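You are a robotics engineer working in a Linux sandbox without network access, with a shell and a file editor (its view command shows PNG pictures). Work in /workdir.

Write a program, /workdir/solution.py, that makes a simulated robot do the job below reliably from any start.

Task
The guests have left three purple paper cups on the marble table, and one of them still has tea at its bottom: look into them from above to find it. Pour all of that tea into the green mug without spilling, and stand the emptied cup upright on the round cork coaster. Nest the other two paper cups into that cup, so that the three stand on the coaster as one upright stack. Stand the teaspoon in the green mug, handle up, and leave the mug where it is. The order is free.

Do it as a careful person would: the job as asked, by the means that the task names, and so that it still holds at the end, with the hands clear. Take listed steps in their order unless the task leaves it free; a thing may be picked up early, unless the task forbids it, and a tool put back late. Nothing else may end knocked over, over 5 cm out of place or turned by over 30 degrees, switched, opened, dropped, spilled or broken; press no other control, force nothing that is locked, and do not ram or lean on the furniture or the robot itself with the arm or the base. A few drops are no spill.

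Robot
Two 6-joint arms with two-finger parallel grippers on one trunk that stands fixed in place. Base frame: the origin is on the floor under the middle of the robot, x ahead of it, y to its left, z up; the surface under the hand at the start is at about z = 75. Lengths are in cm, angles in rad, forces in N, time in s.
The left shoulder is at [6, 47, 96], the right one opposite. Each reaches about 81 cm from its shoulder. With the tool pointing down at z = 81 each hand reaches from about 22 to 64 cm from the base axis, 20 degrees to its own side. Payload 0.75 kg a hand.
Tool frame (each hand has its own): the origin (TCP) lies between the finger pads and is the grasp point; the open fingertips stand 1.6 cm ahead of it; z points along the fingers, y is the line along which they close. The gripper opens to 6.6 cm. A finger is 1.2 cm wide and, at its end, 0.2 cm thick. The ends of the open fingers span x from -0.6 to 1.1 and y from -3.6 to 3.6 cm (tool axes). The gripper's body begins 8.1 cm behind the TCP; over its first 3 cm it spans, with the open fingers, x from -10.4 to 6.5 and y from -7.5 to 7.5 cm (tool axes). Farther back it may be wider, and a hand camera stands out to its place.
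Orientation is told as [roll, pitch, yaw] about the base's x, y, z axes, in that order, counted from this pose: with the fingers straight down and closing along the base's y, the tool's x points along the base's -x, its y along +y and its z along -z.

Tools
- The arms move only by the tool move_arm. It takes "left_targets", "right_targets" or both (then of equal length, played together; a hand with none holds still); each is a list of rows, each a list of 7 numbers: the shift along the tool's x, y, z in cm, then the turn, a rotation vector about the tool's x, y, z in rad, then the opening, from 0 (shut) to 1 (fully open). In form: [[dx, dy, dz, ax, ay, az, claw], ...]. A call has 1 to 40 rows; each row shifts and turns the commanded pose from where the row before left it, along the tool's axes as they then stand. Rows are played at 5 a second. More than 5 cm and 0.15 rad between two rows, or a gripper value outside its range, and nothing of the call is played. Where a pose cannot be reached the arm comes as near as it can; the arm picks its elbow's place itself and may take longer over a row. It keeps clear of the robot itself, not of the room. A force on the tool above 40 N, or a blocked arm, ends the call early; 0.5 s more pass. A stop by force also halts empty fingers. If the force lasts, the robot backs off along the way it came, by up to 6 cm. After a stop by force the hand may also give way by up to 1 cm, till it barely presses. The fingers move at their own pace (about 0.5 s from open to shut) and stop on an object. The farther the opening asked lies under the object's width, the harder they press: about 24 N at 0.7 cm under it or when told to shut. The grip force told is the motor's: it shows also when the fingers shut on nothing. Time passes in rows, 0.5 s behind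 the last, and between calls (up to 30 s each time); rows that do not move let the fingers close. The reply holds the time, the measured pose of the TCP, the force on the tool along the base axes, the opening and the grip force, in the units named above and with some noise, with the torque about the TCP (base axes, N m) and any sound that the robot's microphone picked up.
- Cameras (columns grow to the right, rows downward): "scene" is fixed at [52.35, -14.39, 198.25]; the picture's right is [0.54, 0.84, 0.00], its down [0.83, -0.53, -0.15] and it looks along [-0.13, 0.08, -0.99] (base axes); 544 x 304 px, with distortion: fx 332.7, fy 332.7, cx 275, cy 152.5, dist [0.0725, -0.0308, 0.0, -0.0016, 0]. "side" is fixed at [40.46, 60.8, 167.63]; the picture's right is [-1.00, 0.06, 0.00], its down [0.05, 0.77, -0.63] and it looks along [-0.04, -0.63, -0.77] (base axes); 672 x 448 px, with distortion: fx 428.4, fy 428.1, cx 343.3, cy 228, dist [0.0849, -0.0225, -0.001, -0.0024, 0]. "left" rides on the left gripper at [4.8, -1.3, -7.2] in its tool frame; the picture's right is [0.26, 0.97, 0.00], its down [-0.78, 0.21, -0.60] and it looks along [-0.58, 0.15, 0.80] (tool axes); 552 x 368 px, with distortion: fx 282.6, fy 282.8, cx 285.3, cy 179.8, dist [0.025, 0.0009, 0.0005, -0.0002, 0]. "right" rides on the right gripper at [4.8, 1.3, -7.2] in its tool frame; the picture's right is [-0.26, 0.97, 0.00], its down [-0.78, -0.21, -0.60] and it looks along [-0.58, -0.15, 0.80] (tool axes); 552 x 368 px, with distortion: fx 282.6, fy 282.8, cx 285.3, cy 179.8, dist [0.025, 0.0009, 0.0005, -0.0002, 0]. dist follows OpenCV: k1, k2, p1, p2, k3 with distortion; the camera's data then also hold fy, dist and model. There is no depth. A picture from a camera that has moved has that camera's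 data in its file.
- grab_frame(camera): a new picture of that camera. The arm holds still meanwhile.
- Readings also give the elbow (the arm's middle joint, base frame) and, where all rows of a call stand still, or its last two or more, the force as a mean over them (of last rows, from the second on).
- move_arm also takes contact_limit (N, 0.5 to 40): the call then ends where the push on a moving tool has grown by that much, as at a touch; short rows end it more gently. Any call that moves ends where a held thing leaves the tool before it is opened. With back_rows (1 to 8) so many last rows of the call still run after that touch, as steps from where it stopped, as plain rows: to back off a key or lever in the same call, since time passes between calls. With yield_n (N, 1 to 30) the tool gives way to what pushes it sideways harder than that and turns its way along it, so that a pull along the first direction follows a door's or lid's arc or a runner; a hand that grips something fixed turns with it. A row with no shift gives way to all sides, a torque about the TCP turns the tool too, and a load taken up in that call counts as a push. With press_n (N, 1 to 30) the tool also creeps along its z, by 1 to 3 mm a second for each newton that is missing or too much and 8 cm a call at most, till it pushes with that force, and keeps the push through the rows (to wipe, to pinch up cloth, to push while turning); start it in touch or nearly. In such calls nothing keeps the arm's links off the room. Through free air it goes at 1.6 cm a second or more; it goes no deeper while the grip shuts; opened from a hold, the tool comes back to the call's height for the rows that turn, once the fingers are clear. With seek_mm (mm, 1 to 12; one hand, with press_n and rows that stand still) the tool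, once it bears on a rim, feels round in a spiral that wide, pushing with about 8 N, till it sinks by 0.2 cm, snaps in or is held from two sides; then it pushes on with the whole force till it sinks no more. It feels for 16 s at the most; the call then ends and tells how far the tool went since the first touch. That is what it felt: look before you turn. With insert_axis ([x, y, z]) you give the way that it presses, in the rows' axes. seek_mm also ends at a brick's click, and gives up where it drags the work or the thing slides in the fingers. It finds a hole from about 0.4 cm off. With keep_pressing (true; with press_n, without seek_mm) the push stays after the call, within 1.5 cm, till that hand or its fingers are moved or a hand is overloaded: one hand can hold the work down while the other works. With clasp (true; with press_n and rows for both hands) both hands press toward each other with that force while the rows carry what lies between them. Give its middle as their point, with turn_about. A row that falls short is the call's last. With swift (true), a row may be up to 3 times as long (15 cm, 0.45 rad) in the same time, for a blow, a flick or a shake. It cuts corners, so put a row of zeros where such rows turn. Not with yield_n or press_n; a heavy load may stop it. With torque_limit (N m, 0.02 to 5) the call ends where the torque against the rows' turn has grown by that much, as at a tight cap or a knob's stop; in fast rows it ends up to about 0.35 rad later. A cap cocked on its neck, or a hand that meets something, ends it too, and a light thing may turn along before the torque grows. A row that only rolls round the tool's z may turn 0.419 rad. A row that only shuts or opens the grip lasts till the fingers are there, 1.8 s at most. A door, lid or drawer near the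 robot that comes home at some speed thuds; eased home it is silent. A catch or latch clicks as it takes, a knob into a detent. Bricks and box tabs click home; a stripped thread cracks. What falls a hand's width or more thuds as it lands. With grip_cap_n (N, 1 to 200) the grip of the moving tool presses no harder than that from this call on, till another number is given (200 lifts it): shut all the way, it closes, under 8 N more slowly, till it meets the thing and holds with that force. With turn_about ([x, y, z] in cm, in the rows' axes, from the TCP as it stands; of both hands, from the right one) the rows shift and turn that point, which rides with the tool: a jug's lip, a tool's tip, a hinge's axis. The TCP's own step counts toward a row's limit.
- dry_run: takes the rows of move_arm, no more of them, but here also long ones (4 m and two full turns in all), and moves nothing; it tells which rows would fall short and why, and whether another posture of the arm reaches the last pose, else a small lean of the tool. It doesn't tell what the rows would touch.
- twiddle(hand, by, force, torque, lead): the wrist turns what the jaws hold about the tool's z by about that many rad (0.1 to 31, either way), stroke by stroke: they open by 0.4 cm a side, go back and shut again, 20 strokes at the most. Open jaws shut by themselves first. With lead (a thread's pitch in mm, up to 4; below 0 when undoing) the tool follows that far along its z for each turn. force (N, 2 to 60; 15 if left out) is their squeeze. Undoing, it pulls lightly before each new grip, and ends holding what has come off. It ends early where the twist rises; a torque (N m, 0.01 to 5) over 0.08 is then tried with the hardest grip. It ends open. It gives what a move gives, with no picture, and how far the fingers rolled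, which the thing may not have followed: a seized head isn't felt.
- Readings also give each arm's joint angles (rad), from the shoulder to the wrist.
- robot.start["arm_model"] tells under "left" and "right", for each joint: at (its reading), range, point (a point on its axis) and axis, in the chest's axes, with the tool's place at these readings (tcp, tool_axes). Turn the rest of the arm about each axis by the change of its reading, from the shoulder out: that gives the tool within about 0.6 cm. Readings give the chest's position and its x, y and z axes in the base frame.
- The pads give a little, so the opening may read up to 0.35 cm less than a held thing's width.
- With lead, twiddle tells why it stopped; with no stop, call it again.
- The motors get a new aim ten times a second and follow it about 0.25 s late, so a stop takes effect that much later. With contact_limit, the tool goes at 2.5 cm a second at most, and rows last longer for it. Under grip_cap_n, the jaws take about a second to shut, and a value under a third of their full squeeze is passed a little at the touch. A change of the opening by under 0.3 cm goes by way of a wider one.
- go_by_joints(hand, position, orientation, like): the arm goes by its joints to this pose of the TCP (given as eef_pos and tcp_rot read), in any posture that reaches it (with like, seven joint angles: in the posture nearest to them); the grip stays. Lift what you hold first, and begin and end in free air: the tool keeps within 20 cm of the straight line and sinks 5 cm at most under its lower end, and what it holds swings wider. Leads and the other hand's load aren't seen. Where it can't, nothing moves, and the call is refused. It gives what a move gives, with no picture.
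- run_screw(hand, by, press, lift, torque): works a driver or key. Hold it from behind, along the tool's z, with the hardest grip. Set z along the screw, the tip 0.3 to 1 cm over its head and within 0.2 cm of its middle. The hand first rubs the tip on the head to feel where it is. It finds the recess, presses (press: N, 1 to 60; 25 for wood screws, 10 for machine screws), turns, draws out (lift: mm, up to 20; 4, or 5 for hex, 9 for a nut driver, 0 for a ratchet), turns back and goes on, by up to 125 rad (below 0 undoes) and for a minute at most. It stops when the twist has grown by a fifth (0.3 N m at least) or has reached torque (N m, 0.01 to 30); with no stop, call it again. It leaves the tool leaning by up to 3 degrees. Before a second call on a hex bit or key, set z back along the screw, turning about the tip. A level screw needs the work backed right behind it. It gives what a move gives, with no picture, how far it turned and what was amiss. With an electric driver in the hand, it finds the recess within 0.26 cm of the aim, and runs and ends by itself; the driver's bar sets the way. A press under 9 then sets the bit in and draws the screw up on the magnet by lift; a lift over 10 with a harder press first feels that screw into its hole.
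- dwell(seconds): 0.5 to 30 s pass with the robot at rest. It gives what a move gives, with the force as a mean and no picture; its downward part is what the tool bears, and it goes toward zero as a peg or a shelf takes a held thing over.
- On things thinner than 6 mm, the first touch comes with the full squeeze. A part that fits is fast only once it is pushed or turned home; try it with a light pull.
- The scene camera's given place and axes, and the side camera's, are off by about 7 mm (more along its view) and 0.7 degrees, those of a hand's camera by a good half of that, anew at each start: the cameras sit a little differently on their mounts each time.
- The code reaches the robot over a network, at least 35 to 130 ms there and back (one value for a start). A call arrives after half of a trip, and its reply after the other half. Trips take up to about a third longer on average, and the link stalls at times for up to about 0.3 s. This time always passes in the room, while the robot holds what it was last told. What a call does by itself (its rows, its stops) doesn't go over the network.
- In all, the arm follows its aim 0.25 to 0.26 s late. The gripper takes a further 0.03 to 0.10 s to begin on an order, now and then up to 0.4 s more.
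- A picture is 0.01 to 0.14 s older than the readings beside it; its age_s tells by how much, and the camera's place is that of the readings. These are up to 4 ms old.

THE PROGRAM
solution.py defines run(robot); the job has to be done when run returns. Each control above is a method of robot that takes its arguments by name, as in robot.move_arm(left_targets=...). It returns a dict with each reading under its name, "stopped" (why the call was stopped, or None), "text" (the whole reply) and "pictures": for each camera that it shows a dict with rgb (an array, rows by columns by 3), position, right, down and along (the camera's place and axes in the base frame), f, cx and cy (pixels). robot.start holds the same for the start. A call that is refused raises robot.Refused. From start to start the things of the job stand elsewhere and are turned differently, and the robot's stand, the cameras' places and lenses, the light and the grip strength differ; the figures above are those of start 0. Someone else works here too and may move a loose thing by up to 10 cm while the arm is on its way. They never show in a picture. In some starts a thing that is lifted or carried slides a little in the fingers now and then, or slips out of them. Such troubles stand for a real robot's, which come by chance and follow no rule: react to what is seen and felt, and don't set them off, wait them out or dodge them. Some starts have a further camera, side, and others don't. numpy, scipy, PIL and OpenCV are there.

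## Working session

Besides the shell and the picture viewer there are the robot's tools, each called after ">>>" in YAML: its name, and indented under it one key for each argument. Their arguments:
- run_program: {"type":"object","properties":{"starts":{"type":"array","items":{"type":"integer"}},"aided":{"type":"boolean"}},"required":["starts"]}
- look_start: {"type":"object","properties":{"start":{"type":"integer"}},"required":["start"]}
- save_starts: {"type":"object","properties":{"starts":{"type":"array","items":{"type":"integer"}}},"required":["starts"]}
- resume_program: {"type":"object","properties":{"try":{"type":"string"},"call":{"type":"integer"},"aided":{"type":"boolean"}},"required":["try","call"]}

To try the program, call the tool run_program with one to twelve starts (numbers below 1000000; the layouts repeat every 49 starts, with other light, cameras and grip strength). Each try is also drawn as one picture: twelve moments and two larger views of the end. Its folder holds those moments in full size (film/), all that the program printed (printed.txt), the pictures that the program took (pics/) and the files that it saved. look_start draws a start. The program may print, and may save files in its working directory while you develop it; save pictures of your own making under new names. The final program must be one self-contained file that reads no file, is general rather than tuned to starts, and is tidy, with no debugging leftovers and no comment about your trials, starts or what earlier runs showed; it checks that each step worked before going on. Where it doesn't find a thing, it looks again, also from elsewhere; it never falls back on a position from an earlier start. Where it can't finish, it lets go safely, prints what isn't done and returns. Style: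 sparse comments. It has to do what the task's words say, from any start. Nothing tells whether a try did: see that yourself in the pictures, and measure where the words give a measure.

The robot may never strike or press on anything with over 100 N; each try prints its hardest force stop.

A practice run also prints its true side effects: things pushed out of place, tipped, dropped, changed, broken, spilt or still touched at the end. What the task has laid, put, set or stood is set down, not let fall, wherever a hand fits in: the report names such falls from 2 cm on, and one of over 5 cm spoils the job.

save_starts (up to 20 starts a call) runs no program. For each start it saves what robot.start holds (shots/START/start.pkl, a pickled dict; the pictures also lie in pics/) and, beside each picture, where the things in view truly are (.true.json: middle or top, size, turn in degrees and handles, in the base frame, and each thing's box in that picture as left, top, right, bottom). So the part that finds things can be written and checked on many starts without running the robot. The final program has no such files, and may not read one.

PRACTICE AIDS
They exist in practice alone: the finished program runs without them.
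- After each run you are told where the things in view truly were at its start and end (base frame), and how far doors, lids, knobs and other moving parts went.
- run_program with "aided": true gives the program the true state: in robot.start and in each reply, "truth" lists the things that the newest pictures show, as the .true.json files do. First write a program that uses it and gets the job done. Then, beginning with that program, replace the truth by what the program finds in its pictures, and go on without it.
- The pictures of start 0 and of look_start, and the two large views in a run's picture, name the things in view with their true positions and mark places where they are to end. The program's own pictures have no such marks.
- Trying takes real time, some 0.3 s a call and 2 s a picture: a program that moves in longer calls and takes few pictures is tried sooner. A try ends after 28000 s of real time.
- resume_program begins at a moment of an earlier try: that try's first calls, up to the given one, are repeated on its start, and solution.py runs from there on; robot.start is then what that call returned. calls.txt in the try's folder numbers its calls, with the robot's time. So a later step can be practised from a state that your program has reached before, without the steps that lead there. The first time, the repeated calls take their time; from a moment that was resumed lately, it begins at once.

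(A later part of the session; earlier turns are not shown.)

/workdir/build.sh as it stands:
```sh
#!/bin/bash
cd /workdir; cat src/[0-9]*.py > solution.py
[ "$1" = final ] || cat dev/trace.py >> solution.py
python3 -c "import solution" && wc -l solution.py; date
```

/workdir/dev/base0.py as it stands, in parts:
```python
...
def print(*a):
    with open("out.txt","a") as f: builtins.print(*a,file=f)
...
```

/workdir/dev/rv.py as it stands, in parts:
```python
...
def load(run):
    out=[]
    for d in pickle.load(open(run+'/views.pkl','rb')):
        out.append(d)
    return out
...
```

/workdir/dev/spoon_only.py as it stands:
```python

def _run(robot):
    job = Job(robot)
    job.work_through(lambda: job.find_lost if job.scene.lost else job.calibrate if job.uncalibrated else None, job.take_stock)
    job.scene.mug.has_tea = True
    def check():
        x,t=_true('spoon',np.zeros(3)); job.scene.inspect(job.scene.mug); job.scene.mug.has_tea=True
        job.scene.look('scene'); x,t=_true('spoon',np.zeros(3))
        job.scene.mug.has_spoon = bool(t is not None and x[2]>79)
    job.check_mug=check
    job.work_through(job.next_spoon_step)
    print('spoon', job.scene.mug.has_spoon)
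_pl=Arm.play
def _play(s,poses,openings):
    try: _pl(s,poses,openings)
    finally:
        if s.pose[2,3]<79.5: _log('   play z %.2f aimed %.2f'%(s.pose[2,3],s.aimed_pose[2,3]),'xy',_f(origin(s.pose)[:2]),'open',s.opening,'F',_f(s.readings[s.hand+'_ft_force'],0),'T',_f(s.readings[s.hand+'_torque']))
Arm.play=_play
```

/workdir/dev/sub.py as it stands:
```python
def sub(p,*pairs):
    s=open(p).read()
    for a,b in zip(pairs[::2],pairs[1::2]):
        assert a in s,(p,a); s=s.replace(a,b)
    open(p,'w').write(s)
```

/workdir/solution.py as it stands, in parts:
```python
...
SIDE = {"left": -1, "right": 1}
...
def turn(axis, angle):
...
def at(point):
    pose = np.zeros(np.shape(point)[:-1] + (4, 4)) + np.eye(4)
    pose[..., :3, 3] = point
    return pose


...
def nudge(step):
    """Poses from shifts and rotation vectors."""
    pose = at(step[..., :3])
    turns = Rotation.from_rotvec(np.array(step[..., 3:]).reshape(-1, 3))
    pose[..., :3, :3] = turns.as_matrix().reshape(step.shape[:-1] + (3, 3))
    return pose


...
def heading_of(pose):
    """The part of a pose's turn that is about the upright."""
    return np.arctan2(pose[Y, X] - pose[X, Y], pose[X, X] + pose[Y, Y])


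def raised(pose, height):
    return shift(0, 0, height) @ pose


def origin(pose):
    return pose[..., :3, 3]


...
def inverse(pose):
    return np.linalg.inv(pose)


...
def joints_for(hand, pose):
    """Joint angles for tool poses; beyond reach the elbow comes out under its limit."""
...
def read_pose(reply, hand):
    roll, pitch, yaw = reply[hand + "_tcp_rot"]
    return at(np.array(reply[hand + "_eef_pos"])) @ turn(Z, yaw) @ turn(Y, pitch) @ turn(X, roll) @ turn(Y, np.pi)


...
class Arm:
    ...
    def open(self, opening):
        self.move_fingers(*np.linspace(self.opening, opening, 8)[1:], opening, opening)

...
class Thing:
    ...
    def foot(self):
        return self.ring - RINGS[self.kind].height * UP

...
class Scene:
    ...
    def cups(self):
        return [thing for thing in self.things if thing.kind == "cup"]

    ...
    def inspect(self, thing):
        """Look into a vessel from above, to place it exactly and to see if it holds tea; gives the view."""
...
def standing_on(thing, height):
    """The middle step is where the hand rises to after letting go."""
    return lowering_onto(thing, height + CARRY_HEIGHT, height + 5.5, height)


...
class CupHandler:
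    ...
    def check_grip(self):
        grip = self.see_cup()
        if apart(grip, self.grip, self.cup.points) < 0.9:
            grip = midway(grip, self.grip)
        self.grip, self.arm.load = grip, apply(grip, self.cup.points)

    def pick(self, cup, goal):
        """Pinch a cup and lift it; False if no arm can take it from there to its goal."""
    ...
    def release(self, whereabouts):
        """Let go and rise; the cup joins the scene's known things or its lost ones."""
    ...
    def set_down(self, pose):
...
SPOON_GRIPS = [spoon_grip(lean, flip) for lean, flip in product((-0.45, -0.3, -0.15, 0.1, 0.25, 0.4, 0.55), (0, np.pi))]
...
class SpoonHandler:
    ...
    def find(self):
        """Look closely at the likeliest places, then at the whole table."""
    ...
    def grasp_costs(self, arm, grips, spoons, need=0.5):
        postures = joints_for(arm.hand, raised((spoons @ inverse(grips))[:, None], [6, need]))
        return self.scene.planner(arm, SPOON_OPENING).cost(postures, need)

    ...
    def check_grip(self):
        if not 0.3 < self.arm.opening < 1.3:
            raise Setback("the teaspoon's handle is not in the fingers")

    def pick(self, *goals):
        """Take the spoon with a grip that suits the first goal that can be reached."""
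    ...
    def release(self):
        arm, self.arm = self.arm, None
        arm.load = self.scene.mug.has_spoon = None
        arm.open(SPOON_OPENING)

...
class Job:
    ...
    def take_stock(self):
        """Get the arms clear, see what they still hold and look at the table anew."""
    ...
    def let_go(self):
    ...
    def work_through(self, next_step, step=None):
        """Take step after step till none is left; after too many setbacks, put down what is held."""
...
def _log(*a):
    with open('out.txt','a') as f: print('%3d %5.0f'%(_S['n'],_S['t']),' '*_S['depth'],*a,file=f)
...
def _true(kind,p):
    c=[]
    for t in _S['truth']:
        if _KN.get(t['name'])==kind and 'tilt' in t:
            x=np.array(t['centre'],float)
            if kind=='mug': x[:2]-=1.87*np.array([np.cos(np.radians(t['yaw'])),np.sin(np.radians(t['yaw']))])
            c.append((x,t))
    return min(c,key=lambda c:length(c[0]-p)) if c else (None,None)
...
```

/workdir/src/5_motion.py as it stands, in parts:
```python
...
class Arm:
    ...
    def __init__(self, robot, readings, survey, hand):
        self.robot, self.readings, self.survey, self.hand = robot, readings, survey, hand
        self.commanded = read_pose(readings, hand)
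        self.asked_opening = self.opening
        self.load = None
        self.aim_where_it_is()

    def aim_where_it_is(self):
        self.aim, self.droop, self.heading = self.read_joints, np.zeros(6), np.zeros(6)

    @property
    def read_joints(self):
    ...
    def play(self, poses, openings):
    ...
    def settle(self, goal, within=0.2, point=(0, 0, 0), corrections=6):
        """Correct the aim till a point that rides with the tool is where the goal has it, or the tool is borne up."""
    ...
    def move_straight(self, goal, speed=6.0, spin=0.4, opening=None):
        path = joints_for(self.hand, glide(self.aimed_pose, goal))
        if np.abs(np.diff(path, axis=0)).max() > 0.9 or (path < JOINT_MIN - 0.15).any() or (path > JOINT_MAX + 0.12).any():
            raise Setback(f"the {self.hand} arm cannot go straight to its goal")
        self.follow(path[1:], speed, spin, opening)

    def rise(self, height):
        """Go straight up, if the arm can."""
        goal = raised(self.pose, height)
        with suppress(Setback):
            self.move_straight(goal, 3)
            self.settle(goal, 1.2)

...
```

```bash
cd /workdir && grep "MOVED\|cameras" runs/052_start32/out.txt | cut -c1-200; grep -v "spoons\|> \|sight\|settle" runs/052_start32/out.txt | sed -n '/spoon plan/,$p' | grep -v "play z 7[789]" | sed 's/ T \[.*//' | cut -c1-150 | head -90
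```

```text
  0     0  cameras ['scene', 'right', 'left']
150   249     ** MOVED used paper cup [41.9 18.4 86.2] -> [(array([42. , 18.4, 84.7]), 0)] tcp ['[38 18 93]', '[30 -45 119]']
155   262     ** MOVED used paper cup [56.1  9.4 82.7] -> [(array([62.2,  7.2, 82.7]), 0)] tcp ['[33 46 116]', '[30 -45 119]']
156   263     ** MOVED used paper cup [62.2  7.2 82.7] -> [(array([64.3,  6.5, 82.7]), 0)] tcp ['[52 9 94]', '[30 -45 119]']
208   320      ** MOVED teaspoon [ 27.7 -50.5  76.3] -> [(array([ 27.2, -51.2,  75.7]), 0)] tcp ['[30 45 118]', '[26 -50 77]']
422   724      ** MOVED teaspoon [ 40.3 -20.5  83.2] -> [(array([ 39.6, -19.2,  82. ]), 66)] tcp ['[30 44 118]', '[41 -21 86]']
192   295     spoon plan None
192   295     spoon plan ('right', 'lean -0.45')
202   311        play z 76.84 aimed 76.90 xy [25.72 -50.15] open 3.6 F [-3 1 7]
203   312        play z 76.66 aimed 76.70 xy [25.66 -50.12] open 3.56 F [-9 -0 12]
204   313        play z 76.65 aimed 76.50 xy [25.68 -50.13] open 3.56 F [-7 1 16]
205   314        play z 76.65 aimed 76.65 xy [25.67 -50.13] open 3.56 F [-4 -6 12]
206   315        play z 76.65 aimed 76.65 xy [25.69 -50.09] open 3.68 F [-3 -7 4]
206   315     feel_down want 76.70 at 76.65 aimed 76.65 F [-3 -7 4]
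207   318        play z 76.70 aimed 76.65 xy [25.76 -49.73] open 0.16 F [-8 -1 4]
207   318     SETBACK check_grip the teaspoon's handle is not in the fingers
207   318     SETBACK check_grip the teaspoon's handle is not in the fingers
208   320         play z 76.70 aimed 76.65 xy [25.86 -49.33] open 3.52 F [1 4 6]
210   325       play z 76.70 aimed 76.65 xy [25.86 -49.33] open 3.52 F [0 4 5]
217   346    inspect mug tea True spoon None foot [40.9 -21.2 75.0] ('true', '[27.2 -51.2 75.7]', -33.0, 0, [75.0, 76.4])
220   356    inspect mug tea True spoon None foot [40.9 -21.2 75.0] ('true', '[27.2 -51.2 75.7]', -33.0, 0, [75.0, 76.4])
223   363    inspect mug tea True spoon None foot [40.9 -21.2 75.0] ('true', '[27.2 -51.2 75.7]', -33.0, 0, [75.0, 76.4])
232   376     spoon plan None
232   376     spoon plan ('right', 'lean -0.45')
242   391        play z 76.95 aimed 77.10 xy [25.99 -49.95] open 3.56 F [-7 2 8]
243   392        play z 76.78 aimed 76.90 xy [25.99 -49.94] open 3.56 F [-7 2 7]
244   393        play z 76.68 aimed 76.70 xy [25.98 -49.92] open 3.56 F [-9 1 10]
245   394        play z 76.68 aimed 76.68 xy [26.00 -49.89] open 3.68 F [-5 -4 7]
246   395        play z 76.69 aimed 76.68 xy [26.00 -49.88] open 3.68 F [-2 -6 2]
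246   395     feel_down want 76.70 at 76.69 aimed 76.68 F [-2 -6 2]
247   397        play z 76.73 aimed 76.68 xy [26.19 -49.56] open 0.16 F [-2 1 0]
247   397     SETBACK check_grip the teaspoon's handle is not in the fingers
247   397     SETBACK check_grip the teaspoon's handle is not in the fingers
248   400         play z 76.74 aimed 76.68 xy [26.20 -49.54] open 3.56 F [-1 0 4]
250   404       play z 76.74 aimed 76.68 xy [26.20 -49.55] open 3.56 F [-1 0 4]
257   420    inspect mug tea True spoon None foot [40.9 -21.2 75.0] ('true', '[27.5 -51.0 75.7]', -37.0, 18, [74.6, 76.9])
260   434    inspect mug tea True spoon None foot [40.9 -21.2 75.0] ('true', '[27.5 -51.0 75.7]', -37.0, 18, [74.6, 76.9])
263   442    inspect mug tea True spoon None foot [40.9 -21.2 75.0] ('true', '[27.5 -51.0 75.7]', -37.0, 18, [74.6, 76.9])
272   457     spoon plan None
272   457     spoon plan ('right', 'lean -0.45')
284   474        play z 76.90 aimed 76.70 xy [26.09 -49.48] open 3.56 F [-8 2 7]
285   475        play z 76.74 aimed 76.50 xy [26.10 -49.49] open 3.56 F [-7 2 8]
286   476        play z 76.67 aimed 76.30 xy [26.13 -49.51] open 3.56 F [-10 2 17]
287   477        play z 76.67 aimed 76.67 xy [26.17 -49.48] open 3.68 F [1 -6 14]
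288   478        play z 76.67 aimed 76.67 xy [26.16 -49.47] open 3.68 F [5 -8 6]
288   478     feel_down want 76.70 at 76.67 aimed 76.67 F [5 -8 6]
289   480        play z 76.72 aimed 76.67 xy [26.26 -49.10] open 0.64 F [-1 1 3]
289   480     spoon grip 0.64 32.5 believed [27.7 -50.2 75.7] tilt 0 ('true', '[27.8 -50.5 75.7]', -40.0, 11, [74.7, 76.8])
290   482     SETBACK check_grip the teaspoon's handle is not in the fingers
290   482     SETBACK check_grip the teaspoon's handle is not in the fingers
300   504    inspect mug tea True spoon None foot [40.9 -21.2 75.1] ('true', '[26.9 -50.3 75.7]', -42.0, 18, [74.6, 76.9])
303   512    inspect mug tea True spoon None foot [40.9 -21.2 75.1] ('true', '[26.9 -50.3 75.7]', -42.0, 18, [74.6, 76.9])
306   519    inspect mug tea True spoon None foot [40.9 -21.2 75.1] ('true', '[26.9 -50.3 75.7]', -42.0, 18, [74.6, 76.9])
315   532     spoon plan None
315   532     spoon plan ('right', 'lean -0.45')
326   551        play z 76.88 aimed 76.90 xy [25.57 -48.70] open 3.56 F [-8 2 7]
327   552        play z 76.72 aimed 76.70 xy [25.55 -48.69] open 3.56 F [-8 2 8]
328   553        play z 76.67 aimed 76.50 xy [25.63 -48.71] open 3.56 F [-3 0 16]
329   554        play z 76.68 aimed 76.67 xy [25.67 -48.68] open 3.68 F [-2 -4 7]
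330   555        play z 76.69 aimed 76.67 xy [25.65 -48.68] open 3.64 F [3 -7 4]
330   555     feel_down want 76.70 at 76.69 aimed 76.67 F [3 -7 4]
331   557        play z 76.73 aimed 76.67 xy [25.75 -48.36] open 0.64 F [-2 1 4]
331   557     spoon grip 0.64 33.2 believed [27.1 -49.6 75.7] tilt 1 ('true', '[27.3 -49.9 75.7]', -43.0, 4, [74.9, 76.5])
332   559     spoon grip 0.64 33.4 believed [27.1 -49.1 78.2] tilt 2 ('true', '[27.3 -49.5 78.3]', -43.0, 4, [77.4, 79.2])
337   566      spoon grip 0.64 33.3 believed [33.8 -2.1 80.5] tilt 0 ('true', '[33.4 -2.0 80.3]', -31.0, 4, [79.2, 81.5])
346   585      SETBACK bring the mug is no longer where it was
346   585     spoon grip 0.64 33.1 believed [33.9 -1.9 80.4] tilt -0 ('true', '[33.5 -1.8 80.2]', -30.0, 3, [79.1, 81.4])
356   596      spoon grip 0.64 32.6 believed [34.3 -1.7 82.1] tilt -1 ('true', '[33.9 -1.6 81.9]', -30.0, 4, [80.8, 83.1])
370   629        play z 76.77 aimed 77.20 xy [32.30 -1.20] open 0.64 F [13 16 -4]
371   630        play z 76.80 aimed 77.20 xy [32.28 -1.28] open 0.64 F [-4 -4 -6]
378   648    inspect mug tea True spoon None foot [40.9 -21.2 75.0] ('true', '[33.5 -1.7 75.7]', -31.0, 0, [75.0, 76.4])
381   657    inspect mug tea True spoon None foot [40.9 -21.2 75.0] ('true', '[33.5 -1.7 75.7]', -31.0, 0, [75.0, 76.4])
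384   663    inspect mug tea True spoon None foot [40.9 -21.2 75.0] ('true', '[33.5 -1.7 75.7]', -31.0, 0, [75.0, 76.4])
391   674     spoon plan ('right', 'lean 0.25')
401   692        play z 76.96 aimed 76.90 xy [31.46 -0.10] open 3.6 F [-3 -6 5]
402   694        play z 76.81 aimed 76.70 xy [31.44 -0.15] open 3.68 F [-11 -25 9]
403   695        play z 76.81 aimed 76.50 xy [31.44 -0.15] open 3.68 F [-5 -11 11]
404   696        play z 76.81 aimed 76.30 xy [31.44 -0.15] open 3.68 F [-3 -6 12]
405   697        play z 76.81 aimed 76.10 xy [31.45 -0.14] open 3.72 F [-6 -14 14]
406   698        play z 76.80 aimed 76.81 xy [31.44 -0.14] open 3.68 F [5 15 6]
407   698        play z 76.80 aimed 76.81 xy [31.43 -0.15] open 3.68 F [2 6 4]
407   698     feel_down want 76.70 at 76.80 aimed 76.81 F [2 6 4]
408   701        play z 76.77 aimed 76.81 xy [31.47 -0.09] open 0.68 F [4 15 4]
408   701     spoon grip 0.68 32.8 believed [34.0 -1.6 75.8] tilt -0 ('true', '[33.6 -1.5 75.7]', -32.0, 3, [74.9, 76.5])
410   705     spoon grip 0.68 32.9 believed [33.8 -1.6 78.6] tilt -0 ('true', '[33.5 -1.6 78.5]', -32.0, 3, [77.7, 79.3])
412   710      spoon grip 0.68 33.1 believed [40.6 -20.6 94.6] tilt 78 ('true', '[40.3 -20.5 94.5]', -58.0, 78, [87.5, 101.5])
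427   737    inspect mug tea True spoon None foot [40.9 -21.2 75.1] ('true', '[39.6 -19.2 82.0]', -61.0, 66, [75.3, 88.7])
427   737  END real 944 cpu 57 [('r cup', [42.0, 18.4, 83.3], 0, [75.6, 91.1]), ('mug', [41.8, -19.9, 79.7], 0, [75.0, 84.5]), ('r cup', [42.0, 18.4, 
```

```bash
cd /workdir && cp old/solution_run046.py solution.py; cat > dev/t_cmd.py <<'E'
import sys,pickle,glob; sys.path.insert(0,'/workdir')
from solution import *
for d in sorted(glob.glob('runs/052_*')+glob.glob('runs/044_start1[45][0-9]'))[:12]:
    L=pickle.load(open(d+'/log.pkl','rb')); out=d[5:]
    for h in SIDE:
        M0=read_pose(L[0][2],h); out+=' | %s %s'%(h[0],L[0][2][h+'_tcp_rot'])
        for C in (M0, at(origin(M0))@turn(Y,np.pi)):
            E=[]
            for name,kw,r in L[1:]:
                if h+'_targets' in kw:
                    if r['stopped']: break
                    for row in kw[h+'_targets']: C=C@nudge(np.array(row[:6]))
                    E.append(joints_for(h,read_pose(r,h))-joints_for(h,C))
            out+=' '+str(np.degrees(np.std(E,0)).round(2)[[0,3,4,5]])
    print(out)
E
python3 dev/t_cmd.py; grep -n -A10 "def cup_grip" src/*.py; cat dev/t_lean.py | head -30; grep -h "spoon plan (" runs/052_start{81,130,38}/out.txt
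```

```text
044_start147 | l [0.009, 0.009, 0.0] [0.5  0.43 0.29 0.49] [0.27 0.26 0.26 0.3 ] | r [-0.011, 0.005, 0.002] [0.54 0.46 0.25 0.4 ] [0.28 0.41 0.39 0.57]
044_start148 | l [0.002, 0.011, 0.0] [0.27 0.51 0.29 0.43] [0.19 0.44 0.41 0.35] | r [0.0, 0.005, -0.005] [0.17 0.27 0.3  0.27] [0.19 0.29 0.31 0.36]
044_start149 | l [0.002, 0.007, 0.0] [0.2  0.46 0.29 0.33] [0.18 0.39 0.32 0.32] | r [0.002, 0.007, 0.003] [0.2  0.56 0.4  0.41] [0.22 0.59 0.38 0.51]
044_start150 | l [0.0, 0.012, -0.002] [0.29 0.55 0.29 0.4 ] [0.25 0.45 0.32 0.4 ] | r [-0.002, 0.005, -0.002] [0.2  0.53 0.34 0.45] [0.18 0.63 0.35 0.53]
044_start151 | l [0.004, 0.007, -0.002] [0.27 0.5  0.38 0.4 ] [0.21 0.4  0.41 0.36] | r [0.0, 0.005, 0.002] [0.24 0.28 0.42 0.33] [0.23 0.35 0.4  0.37]
044_start152 | l [0.005, 0.009, -0.002] [0.36 0.39 0.32 0.39] [0.25 0.37 0.33 0.42] | r [-0.005, 0.002, 0.0] [0.86 0.68 0.5  0.66] [0.72 0.61 0.47 0.55]
044_start154 | l [0.01, 0.005, 0.0] [0.53 0.44 0.36 0.45] [0.32 0.29 0.35 0.32] | r [-0.011, 0.003, 0.001] [0.61 1.1  0.39 0.93] [0.33 0.89 0.37 0.89]
044_start155 | l [0.002, 0.007, -0.002] [0.21 0.52 0.3  0.36] [0.19 0.45 0.33 0.35] | r [-0.012, 0.007, 0.002] [0.76 0.63 0.4  0.69] [0.38 0.8  0.46 0.93]
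044_start156 | l [0.007, 0.009, 0.0] [0.44 0.48 0.27 0.5 ] [0.27 0.37 0.3  0.39] | r [-0.012, 0.007, 0.001] [0.59 0.53 0.27 0.53] [0.3  0.51 0.42 0.67]
052_start130 | l [0.01, 0.007, 0.0] [0.42 0.35 0.29 0.45] [0.21 0.27 0.25 0.34] | r [-0.011, 0.005, 0.002] [0.55 0.61 0.28 0.54] [0.3  0.45 0.41 0.55]
052_start32 | l [0.009, 0.005, 0.002] [0.53 0.42 0.38 0.53] [0.35 0.3  0.35 0.32] | r [-0.01, 0.005, 0.001] [0.63 0.62 0.33 0.67] [0.37 0.39 0.43 0.47]
052_start38 | l [0.005, 0.009, -0.002] [0.31 0.37 0.29 0.41] [0.21 0.35 0.35 0.35] | r [0.002, 0.007, -0.002] [0.28 0.3  0.38 0.41] [0.26 0.46 0.39 0.63]
src/1_geometry.py:151:def cup_grip(hand, lean, depth):
src/1_geometry.py-152-    """The cup's pose in the tool's axes when its wall is pinched; it hangs where the hand's camera sees it."""
src/1_geometry.py-153-    slant = np.maximum(0.157 - 0.04 * depth, CUP_TAPER)  # the rolled rim props a shallow pinch off the wall
src/1_geometry.py-154-    wall = shift(0.15 * depth - cup_radius(CUP_HEIGHT), 0, CUP_HEIGHT - depth) @ turn(Y, -slant)
src/1_geometry.py-155-    return inverse(wall @ turn(Z, SIDE[hand] * np.pi / 2) @ turn(Y, np.pi - lean) @ shift(-PAD_MIDDLE, 0, 0))
src/1_geometry.py-156-
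src/1_geometry.py-157-
src/1_geometry.py-158-def shoulder(hand):
src/1_geometry.py-159-    return np.array([6.0, -47.0 * SIDE[hand], 96.0])
src/1_geometry.py-160-
src/1_geometry.py-161-
import sys,time; sys.path+=['dev','.']
from rv import *
import glob
np.set_printoptions(precision=2,suppress=True)
for run in sorted(sum([glob.glob('runs/%s*'%a) for a in sys.argv[1:]],[])):
    try: L=load(run)
    except Exception: continue
    o=[]
    for d in L:
        if d['why'][-1]=='look_at' and ('inspect' in d['why'] or 'view_into' in d['why']):
            v=view=mk(d); kind,foot,b=min([t for t in d['things'] if t[0]!='coaster'],key=lambda t:length(v.project(t[1]+RINGS[t[0]].height*UP)-v.centre+[0,70]))
            floor = view.values("tea", seen_through_mouth(view, kind, foot, 2.1, 1.5), 2.0)
            wall = view.values("tea", foot + circle(RINGS[kind].radius - 0.5, RINGS[kind].height), 2.0)
            o.append('%s%.2f'%(kind[0],np.median(floor)/np.median(wall))+('(%d)'%len(floor) if len(floor)<450 else ''))
            if kind=='mug':
                tea = seen_through_mouth(view, "mug", foot, 2.7, 3.5)
                grey = (view.values("red", tea) < 1.3) & (view.values("light", tea) > 25) & (view.values("glare", tea) < 170)
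                o[-1]+='/%d'%grey.sum()
    print(run[5:],*o)
196   329     spoon plan ('right', 'lean -0.45')
240   410     spoon plan ('right', 'lean 0.25')
188   343     spoon plan ('right', 'lean -0.45')
236   434     spoon plan ('right', 'lean 0.25')
181   339     spoon plan ('right', 'lean 0.40')
```

```bash
cd /workdir && python3 - <<'E'
import sys
sys.path.insert(0,'dev')
from sub import sub
sub('src/5_motion.py',
'''        self.aim_where_it_is()
        for pose in raised(read_pose(self.readings, self.hand), np.arange(0.05, 0.9, 0.1)):
            self.play(pose[None], self.asked_opening)
            if self.upward_push < 6:
                break
''','''        for pose in raised(self.commanded, np.arange(0.15, 1.3, 0.12)):
            self.play(pose[None], self.asked_opening)
            if self.upward_push < 4:
                break
        self.aim = self.read_joints
''',
'''        self.aim_where_it_is()

    def aim_where_it_is(self):
''','')
E
cat > dev/lean_test.py <<'E'

def _run(robot):
    global SPOON_GRIPS, CUP_LEANS
    job = Job(robot); sc=job.scene
    job.work_through(lambda: job.find_lost if sc.lost else job.calibrate if job.uncalibrated else None, job.take_stock)
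    far=max(sc.cups,key=lambda c:c.foot[0]); sc.inspect(far)
    for lean in (0.7,0.85):
        CUP_LEANS=(lean,); _log('TRY cup',lean)
        try:
            if not job.cups.pick(far,standing_on(far,0)): _log('RES cup',lean,'no plan'); continue
            job.cups.arm.rise(5); job.cups.check_grip()
            job.cups.set_down(at(far.foot)@turn(Z,heading_of(job.cups.pose))); _log('RES cup',lean,'ok')
        except Setback as e:
            _log('RES cup',lean,e)
            with suppress(Setback): job.let_go()
    G=list(zip(product((-0.45, -0.3, -0.15, 0.1, 0.25, 0.4, 0.55),(0,1)),SPOON_GRIPS)); sp=job.spoon; arm=sc.arms[1]
    for name,g in G[:6]+G[-2:]:
        try:
            if sp.found is None: sp.found=sp.find()
            if not sp.grasp_costs(arm,g[None],sp.found)[0]<3: continue
            sp.plan_grasp=lambda *a:(arm,g); sp.pick(None)
            back=at(origin(sp.found))@turn(Z,heading_of(arm.pose@g)); sp.found=None
            arm.rise(4); sp.check_grip(); x,t=_true('spoon',np.zeros(3)); _log('RES spoon',name,'ok',arm.opening,t and t['tilt'])
            P=raised(back,0.4)@inverse(g); arm.move_straight(P,4); arm.settle(P,0.3); sp.release(); arm.rise(6)
        except Setback as e:
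            _log('RES spoon',name,e); sp.found=None
            with suppress(Setback): job.take_stock()
E
./build.sh && cat dev/lean_test.py >> solution.py && sed -n '/^_pl=/,$p' dev/spoon_only.py >> solution.py
```

```text
1863 solution.py
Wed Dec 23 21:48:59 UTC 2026
```

>>> run_program:
  starts: [179,77,92,85,79,56]
  aided: true

```text
start 179: the program ran to its end; ended at 313 s after 165 calls; force stops 0; side effects: none; picture: runs/053_start179/film.png
truly, at the start (base frame, cm): used paper cup middle [31.8, 1.8, 82.7], turned -76.0 degrees; mug middle [41.8, -19.9, 79.7], turned 42.0 degrees; coaster top [42.2, 18.6, 75.6], turned 177.0 degrees; used paper cup middle [56.1, 9.4, 82.7], turned 42.0 degrees; used paper cup middle [34.4, 31.5, 82.7], turned 12.0 degrees; cup far top [56.1, 9.4, 75.9], turned 42.0 degrees; teaspoon middle [27.7, -50.8, 75.7], turned -12.0 degrees; mug green top [40.5, -21.1, 75.7], turned 42.0 degrees; coaster middle [42.2, 18.6, 75.3], turned 177.0 degrees
truly, at the end (base frame, cm): used paper cup middle [31.8, 1.8, 82.7], turned -76.0 degrees; mug middle [41.8, -19.9, 79.7], turned 42.0 degrees; coaster top [42.2, 18.6, 75.6], turned 177.0 degrees; used paper cup middle [56.0, 9.2, 82.7], turned 45.0 degrees; used paper cup middle [34.4, 31.5, 82.7], turned 12.0 degrees; cup far top [56.0, 9.2, 75.9], turned 45.0 degrees; teaspoon middle [27.9, -51.1, 75.7], turned -9.0 degrees; mug green top [40.5, -21.1, 75.7], turned 42.0 degrees

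start 77: the program ran to its end; ended at 563 s after 313 calls; force stops 0; side effects: none; picture: runs/053_start77/film.png
truly, at the start (base frame, cm): used paper cup middle [37.9, 7.5, 82.7], turned -8.0 degrees; mug middle [49.2, -17.4, 79.7], turned 176.0 degrees; coaster top [37.7, 20.6, 75.6], turned -112.0 degrees; used paper cup middle [65.3, 10.2, 82.7], turned -143.0 degrees; used paper cup middle [54.6, 35.5, 82.7], turned -161.0 degrees; cup far top [65.3, 10.2, 75.9], turned -143.0 degrees; teaspoon middle [46.9, -43.9, 75.7], turned 153.0 degrees; mug green top [51.0, -17.5, 75.7], turned 176.0 degrees; coaster middle [37.7, 20.6, 75.3], turned -112.0 degrees
truly, at the end (base frame, cm): used paper cup middle [37.9, 7.5, 82.7], turned -8.0 degrees; mug middle [49.2, -17.4, 79.7], turned 176.0 degrees; coaster top [37.7, 20.6, 75.6], turned -112.0 degrees; used paper cup middle [65.1, 9.4, 82.7], turned -144.0 degrees; used paper cup middle [54.6, 35.5, 82.7], turned -161.0 degrees; teaspoon middle [46.3, -43.1, 75.7], turned 151.0 degrees; mug green top [51.0, -17.5, 75.7], turned 176.0 degrees

start 92: the program ran to its end; ended at 333 s after 182 calls; force stops 0; side effects: none; picture: runs/053_start92/film.png
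truly, at the start (base frame, cm): used paper cup middle [34.0, 8.6, 82.7], turned 87.0 degrees; mug middle [51.5, -9.4, 79.7], turned -49.0 degrees; coaster top [36.8, 22.5, 75.6], turned 161.0 degrees; used paper cup middle [57.1, 18.0, 82.7], turned 4.0 degrees; used paper cup middle [40.9, 45.8, 82.7], turned 129.0 degrees; cup far top [57.1, 18.0, 75.9], turned 4.0 degrees; teaspoon middle [38.9, -51.6, 75.7], turned -8.0 degrees; mug green top [50.3, -8.1, 75.7], turned -49.0 degrees; coaster middle [36.8, 22.5, 75.3], turned 161.0 degrees
truly, at the end (base frame, cm): used paper cup middle [34.0, 8.6, 82.7], turned 87.0 degrees; mug middle [51.5, -9.4, 79.7], turned -49.0 degrees; coaster top [36.8, 22.5, 75.6], turned 161.0 degrees; used paper cup middle [54.4, 10.0, 82.7], turned 12.0 degrees; used paper cup middle [40.9, 45.8, 82.7], turned 129.0 degrees; cup far top [54.4, 10.0, 75.9], turned 12.0 degrees; teaspoon middle [38.8, -50.9, 75.7], turned -4.0 degrees; mug green top [50.3, -8.1, 75.7], turned -49.0 degrees

start 85: the program ran to its end; ended at 798 s after 361 calls; force stops 0; side effects: none; picture: runs/053_start85/film.png
truly, at the start (base frame, cm): used paper cup middle [33.3, 9.8, 82.7], turned 123.0 degrees; mug middle [43.0, -14.1, 79.7], turned -96.0 degrees; coaster top [31.3, 25.5, 75.6], turned 43.0 degrees; used paper cup middle [50.7, 28.6, 82.7], turned 165.0 degrees; used paper cup middle [37.4, 48.8, 82.7], turned -153.0 degrees; cup far top [50.7, 28.6, 75.9], turned 165.0 degrees; teaspoon middle [40.9, -45.4, 75.7], turned -47.0 degrees; mug green top [43.2, -12.3, 75.7], turned -96.0 degrees; coaster middle [31.3, 25.5, 75.3], turned 43.0 degrees
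truly, at the end (base frame, cm): used paper cup middle [33.3, 9.8, 82.7], turned 123.0 degrees; mug middle [43.0, -14.1, 79.7], turned -96.0 degrees; coaster top [31.3, 25.5, 75.6], turned 43.0 degrees; used paper cup middle [50.6, 28.6, 82.7], turned 164.0 degrees; cup near top [33.3, 9.8, 75.9], turned 123.0 degrees; used paper cup middle [37.4, 48.8, 82.7], turned -153.0 degrees; cup far top [50.6, 28.6, 75.9], turned 164.0 degrees; teaspoon middle [41.3, -45.9, 75.7], turned -47.0 degrees; mug green top [43.2, -12.3, 75.7], turned -96.0 degrees

start 79: the program ran to its end; ended at 564 s after 325 calls; force stops 0; side effects: none; picture: runs/053_start79/film.png
truly, at the start (base frame, cm): used paper cup middle [37.5, 7.3, 82.7], turned -89.0 degrees; mug middle [53.7, -8.8, 79.7], turned -16.0 degrees; coaster top [37.1, 24.2, 75.6], turned 157.0 degrees; used paper cup middle [58.2, 27.7, 82.7], turned 48.0 degrees; used paper cup middle [42.4, 46.4, 82.7], turned 60.0 degrees; cup far top [58.2, 27.7, 75.9], turned 48.0 degrees; teaspoon middle [50.8, -34.6, 75.7], turned 82.0 degrees; mug green top [52.0, -8.3, 75.7], turned -16.0 degrees; coaster middle [37.1, 24.2, 75.3], turned 157.0 degrees
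truly, at the end (base frame, cm): used paper cup middle [37.5, 7.3, 82.7], turned -89.0 degrees; mug middle [53.7, -8.8, 79.7], turned -16.0 degrees; coaster top [37.1, 24.2, 75.6], turned 157.0 degrees; used paper cup middle [62.8, 22.9, 82.7], turned 50.0 degrees; used paper cup middle [42.4, 46.4, 82.7], turned 60.0 degrees; cup far top [62.8, 22.9, 75.9], turned 50.0 degrees; teaspoon middle [49.4, -36.4, 75.7], turned 79.0 degrees; mug green top [52.0, -8.3, 75.7], turned -16.0 degrees; carrying loop middle [61.9, -59.1, 44.4]

start 56: the program ran to its end; ended at 489 s after 257 calls; force stops 0; side effects: none; picture: runs/053_start56/film.png
truly, at the start (base frame, cm): used paper cup middle [40.9, -5.0, 82.7], turned 65.0 degrees; mug middle [29.2, -25.9, 79.7], turned -139.0 degrees; coaster top [30.4, 15.8, 75.6], turned 31.0 degrees; used paper cup middle [54.0, 11.2, 82.7], turned 115.0 degrees; used paper cup middle [49.4, 30.0, 82.7], turned 5.0 degrees; cup far top [54.0, 11.2, 75.9], turned 115.0 degrees; teaspoon middle [35.3, -54.6, 75.7], turned -48.0 degrees; mug green top [30.6, -24.7, 75.7], turned -139.0 degrees; coaster middle [30.4, 15.8, 75.3], turned 31.0 degrees
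truly, at the end (base frame, cm): used paper cup middle [40.9, -5.0, 82.7], turned 65.0 degrees; mug middle [29.2, -25.9, 79.7], turned -139.0 degrees; coaster top [30.4, 15.8, 75.6], turned 31.0 degrees; used paper cup middle [53.5, 10.7, 82.7], turned 116.0 degrees; used paper cup middle [49.4, 30.0, 82.7], turned 5.0 degrees; cup far top [53.5, 10.7, 75.9], turned 116.0 degrees; teaspoon middle [35.4, -53.7, 75.7], turned -48.0 degrees; mug green top [30.6, -24.7, 75.7], turned -139.0 degrees
```

```bash
cd /workdir && cp old/solution_run046.py solution.py; for s in 179 77 92 85 79 56; do echo "== $s"; grep "RES spoon" runs/053_start$s/out.txt | sed 's/.*RES spoon //' | cut -c1-50 | tr '\n' ';'; echo; grep "RES cup\|in hand\|MOVED used" runs/053_start$s/out.txt | sed 's/  */ /g' | cut -c1-130; done; grep -h "feel_down" runs/053_*/out.txt | sed 's/.*F //' | tr '\n' ' '
```

```text
== 179
(-0.45, 1) ok 0.63 1;(-0.3, 1) ok 0.63 2;(-0.15, 1) ok 0.66 2;
 40 82 in hand: pinch [-4.35 -0.19 14.84] turned [0.2 0.0 2.7] tilt 0.5 true 0 err [0.77 -0.36 -0.02] open 0.32 32.7
 42 85 in hand: pinch [-4.32 -0.19 14.82] turned [-0.0 0.3 1.2] tilt 0.1 true 0 err [0.71 -0.35 -0.01] open 0.32 32.8
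 45 90 in hand: pinch [-4.31 -0.19 14.82] turned [-0.3 0.1 0.9] tilt 0.5 true 1 err [0.72 -0.35 0.04] open 0.32 33.1
 51 104 RES cup 0.7 ok
 62 120 in hand: pinch [-4.32 -0.17 15.02] turned [-1.7 1.6 3.2] tilt 2.3 true 3 err [0.76 -0.27 0.04] open 0.38 33.1
 64 123 in hand: pinch [-4.32 -0.17 15.01] turned [-1.0 0.7 1.5] tilt 2.4 true 3 err [0.75 -0.34 -0.06] open 0.38 33.1
 67 128 in hand: pinch [-4.30 -0.17 15.08] turned [-0.5 0.4 0.7] tilt 0.6 true 1 err [0.81 -0.34 -0.02] open 0.38 32.9
 73 141 RES cup 0.85 ok
== 77
(-0.45, 0) ok 0.64 2;(-0.45, 1) ok 0.64 4;(-0.3, 0) ok 0.66 2;(-0.3, 1) ok 0.64 2;(-0.15, 0) ok 0.64 7;(-0.15, 1) ok 0.64 1;(0.55, 0) ok 0.62 3;(0.55, 1) ok 0.68 3;
 56 115 in hand: pinch [-4.31 -0.19 14.72] turned [-0.6 0.4 -0.9] tilt 0.9 true 1 err [0.72 0.39 -0.01] open 0.32 33.7
 58 118 in hand: pinch [-4.31 -0.19 14.69] turned [-0.4 0.2 0.1] tilt 1.1 true 1 err [0.71 0.42 0.03] open 0.32 32.8
 61 123 in hand: pinch [-4.28 -0.19 14.75] turned [-0.3 0.1 -0.1] tilt 0.4 true 1 err [0.61 0.39 0.00] open 0.32 33.2
 67 136 RES cup 0.7 ok
 77 152 in hand: pinch [-4.27 -0.17 14.82] turned [-0.7 1.0 3.5] tilt 1.3 true 2 err [0.70 0.59 -0.01] open 0.42 32.4
 79 155 in hand: pinch [-4.25 -0.17 14.80] turned [-0.6 1.0 1.4] tilt 1.7 true 2 err [0.66 0.48 0.01] open 0.42 33.1
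 82 160 in hand: pinch [-4.29 -0.17 14.84] turned [-0.2 -0.1 1.0] tilt 0.4 true 1 err [0.66 0.60 0.08] open 0.42 32.9
 89 175 RES cup 0.85 ok
== 92
(-0.45, 1) ok 0.65 2;(-0.3, 1) ok 0.68 3;(-0.15, 1) ok 0.68 2;
 31 69 ** MOVED used paper cup [57.1 18. 82.7] -> [(array([55.3, 12. , 82.7]), 0)] tcp ['[33 46 116]', '[33 -45 119]']
 33 69 ** MOVED used paper cup [55.1 11.5 82.7] -> [(array([54.7, 9.9, 82.7]), 0)] tcp ['[53 19 94]', '[33 -45 119]']
 45 82 in hand: pinch [-4.39 -0.19 14.85] turned [-0.7 0.4 0.2] tilt 0.7 true 1 err [0.26 -0.14 -0.01] open 0.32 32.8
 47 85 in hand: pinch [-4.39 -0.19 14.87] turned [-0.4 0.3 -0.5] tilt 0.7 true 1 err [0.28 -0.14 0.03] open 0.32 32.6
 50 90 in hand: pinch [-4.40 -0.19 14.85] turned [-0.2 0.2 -0.2] tilt 0.3 true 0 err [0.25 -0.23 -0.01] open 0.31 32.9
 56 104 RES cup 0.7 ok
 68 122 in hand: pinch [-4.50 -0.17 15.32] turned [-0.7 3.0 -1.9] tilt 3.2 true 3 err [0.24 -0.17 -0.01] open 0.38 32.7
 70 125 in hand: pinch [-4.52 -0.17 15.35] turned [-0.1 0.1 -0.3] tilt 3.2 true 3 err [0.25 -0.19 0.02] open 0.38 33.0
 73 130 in hand: pinch [-4.52 -0.17 15.37] turned [-0.0 -0.1 -0.1] tilt 0.1 true 0 err [0.29 -0.19 -0.04] open 0.38 33.2
 78 142 RES cup 0.85 ok
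== 85
(-0.45, 0) the teaspoon is not found;(-0.45, 1) the teaspoon is not found;(-0.3, 0) the teaspoon is not found;(-0.3, 1) ok 0.67 1;(-0.15, 0) ok 0.65 2;(-0.15, 1) ok 0.68 3;(0.55, 0) the teaspoon is not found;(0.55, 1) the teaspoon is not found;
 37 69 in hand: pinch [-4.32 -0.19 14.89] turned [-0.1 0.7 1.7] tilt 1.0 true 1 err [-0.07 -0.13 -0.04] open 0.32 33.3
 39 72 in hand: pinch [-4.30 -0.19 14.87] turned [-0.1 0.4 0.8] tilt 0.9 true 1 err [-0.08 -0.06 -0.03] open 0.32 32.9
 42 76 in hand: pinch [-4.30 -0.19 14.90] turned [-0.1 0.2 -0.1] tilt 0.4 true 0 err [-0.10 -0.19 -0.06] open 0.32 33.7
 47 87 RES cup 0.7 ok
 55 97 in hand: pinch [-4.28 -0.16 15.04] turned [0.0 2.2 2.5] tilt 2.4 true 3 err [-0.05 -0.11 -0.06] open 0.42 33.0
 57 100 in hand: pinch [-4.27 -0.16 15.06] turned [-0.3 1.4 1.6] tilt 2.8 true 3 err [-0.08 -0.06 -0.01] open 0.42 33.2
 60 105 in hand: pinch [-4.28 -0.16 15.13] turned [-0.1 0.6 0.4] tilt 0.3 true 1 err [-0.07 -0.11 -0.05] open 0.42 33.1
 65 115 RES cup 0.85 ok
== 79
(-0.45, 0) the teaspoon's handle is not in the fin;(-0.45, 1) ok 0.67 5;(-0.3, 0) ok 0.65 4;(-0.3, 1) ok 0.68 6;(-0.15, 0) ok 0.63 1;(-0.15, 1) ok 0.67 8;(0.55, 0) ok 0.65 4;(0.55, 1) ok 0.65 7;
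 30 63 ** MOVED used paper cup [58.2 27.7 82.7] -> [(array([62.6, 23.8, 82.9]), 3)] tcp ['[33 46 116]', '[32 -45 119]']
 43 76 in hand: pinch [-4.36 -0.20 15.16] turned [-5.0 1.3 0.2] tilt 5.1 true 5 err [-0.01 0.13 -0.05] open 0.22 33.3
 45 79 in hand: pinch [-4.36 -0.20 15.16] turned [0.1 0.0 0.1] tilt 5.1 true 5 err [0.02 0.05 -0.05] open 0.22 33.0
 48 83 in hand: pinch [-4.40 -0.20 15.14] turned [0.0 -0.0 0.0] tilt 0.4 true 0 err [0.08 0.17 -0.11] open 0.22 33.3
 54 96 RES cup 0.7 ok
 65 111 in hand: pinch [-4.28 -0.17 15.16] turned [-0.9 2.3 4.3] tilt 2.3 true 3 err [0.02 0.17 -0.00] open 0.38 32.6
 67 114 in hand: pinch [-4.29 -0.17 15.13] turned [-0.5 -0.9 1.0] tilt 2.0 true 3 err [0.11 0.06 0.07] open 0.38 33.1
 70 118 in hand: pinch [-4.28 -0.17 15.17] turned [0.0 0.7 -1.0] tilt 0.5 true 1 err [0.07 0.11 -0.03] open 0.38 33.1
 76 131 RES cup 0.85 ok
== 56
(-0.45, 0) the teaspoon is no longer where it was;(-0.45, 1) ok 0.67 1;(-0.3, 0) the teaspoon is no longer where it was;(-0.3, 1) ok 0.67 2;(-0.15, 0) the teaspoon is no longer where it was;(-0.15, 1) ok 0.68 3;(0.55, 0) the teaspoon is no longer where it was;(0.55, 1) ok 0.68 5;
 41 79 in hand: pinch [-4.28 -0.20 15.13] turned [-1.8 1.3 -0.1] tilt 2.0 true 2 err [0.36 0.47 -0.02] open 0.31 23.0
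 43 82 in hand: pinch [-4.27 -0.20 15.10] turned [-0.9 0.7 0.2] tilt 2.5 true 3 err [0.36 0.51 -0.02] open 0.31 23.3
 46 87 in hand: pinch [-4.29 -0.20 15.11] turned [-0.5 0.5 0.0] tilt 0.5 true 1 err [0.28 0.50 -0.04] open 0.31 23.4
 53 102 RES cup 0.7 ok
 65 120 in hand: pinch [-4.20 -0.17 15.21] turned [-0.6 2.8 0.7] tilt 2.9 true 3 err [0.43 0.48 0.00] open 0.4 23.3
 67 123 in hand: pinch [-4.23 -0.17 15.21] turned [0.1 0.0 0.4] tilt 2.8 true 3 err [0.49 0.45 -0.02] open 0.4 22.9
 70 127 in hand: pinch [-4.22 -0.17 15.24] turned [-0.1 0.0 0.1] tilt 0.6 true 1 err [0.46 0.52 -0.01] open 0.4 23.3
 76 141 RES cup 0.85 ok
[-8 2 3] [-4 -1 1] [5 0 2] [-8 4 3] [3 -2 3] [1 0 3] [-4 -4 1] [-4 -0 4] [-0 -2 1] [-4 -1 2] [-2 -2 -0] [-3 -1 0] [2 -1 2] [-13 2 3] [-3 1 2] [-14 -6 3] [-10 -3 3] [2 1 3] [4 1 3] [-7 -1 3] [-4 -2 2] [8 -0 2] [-9 -1 4] [0 -0 1] [-1 -0 1] [0 0 2] [-3 -1 4] [-1 1 4] [3 0 2] 
```

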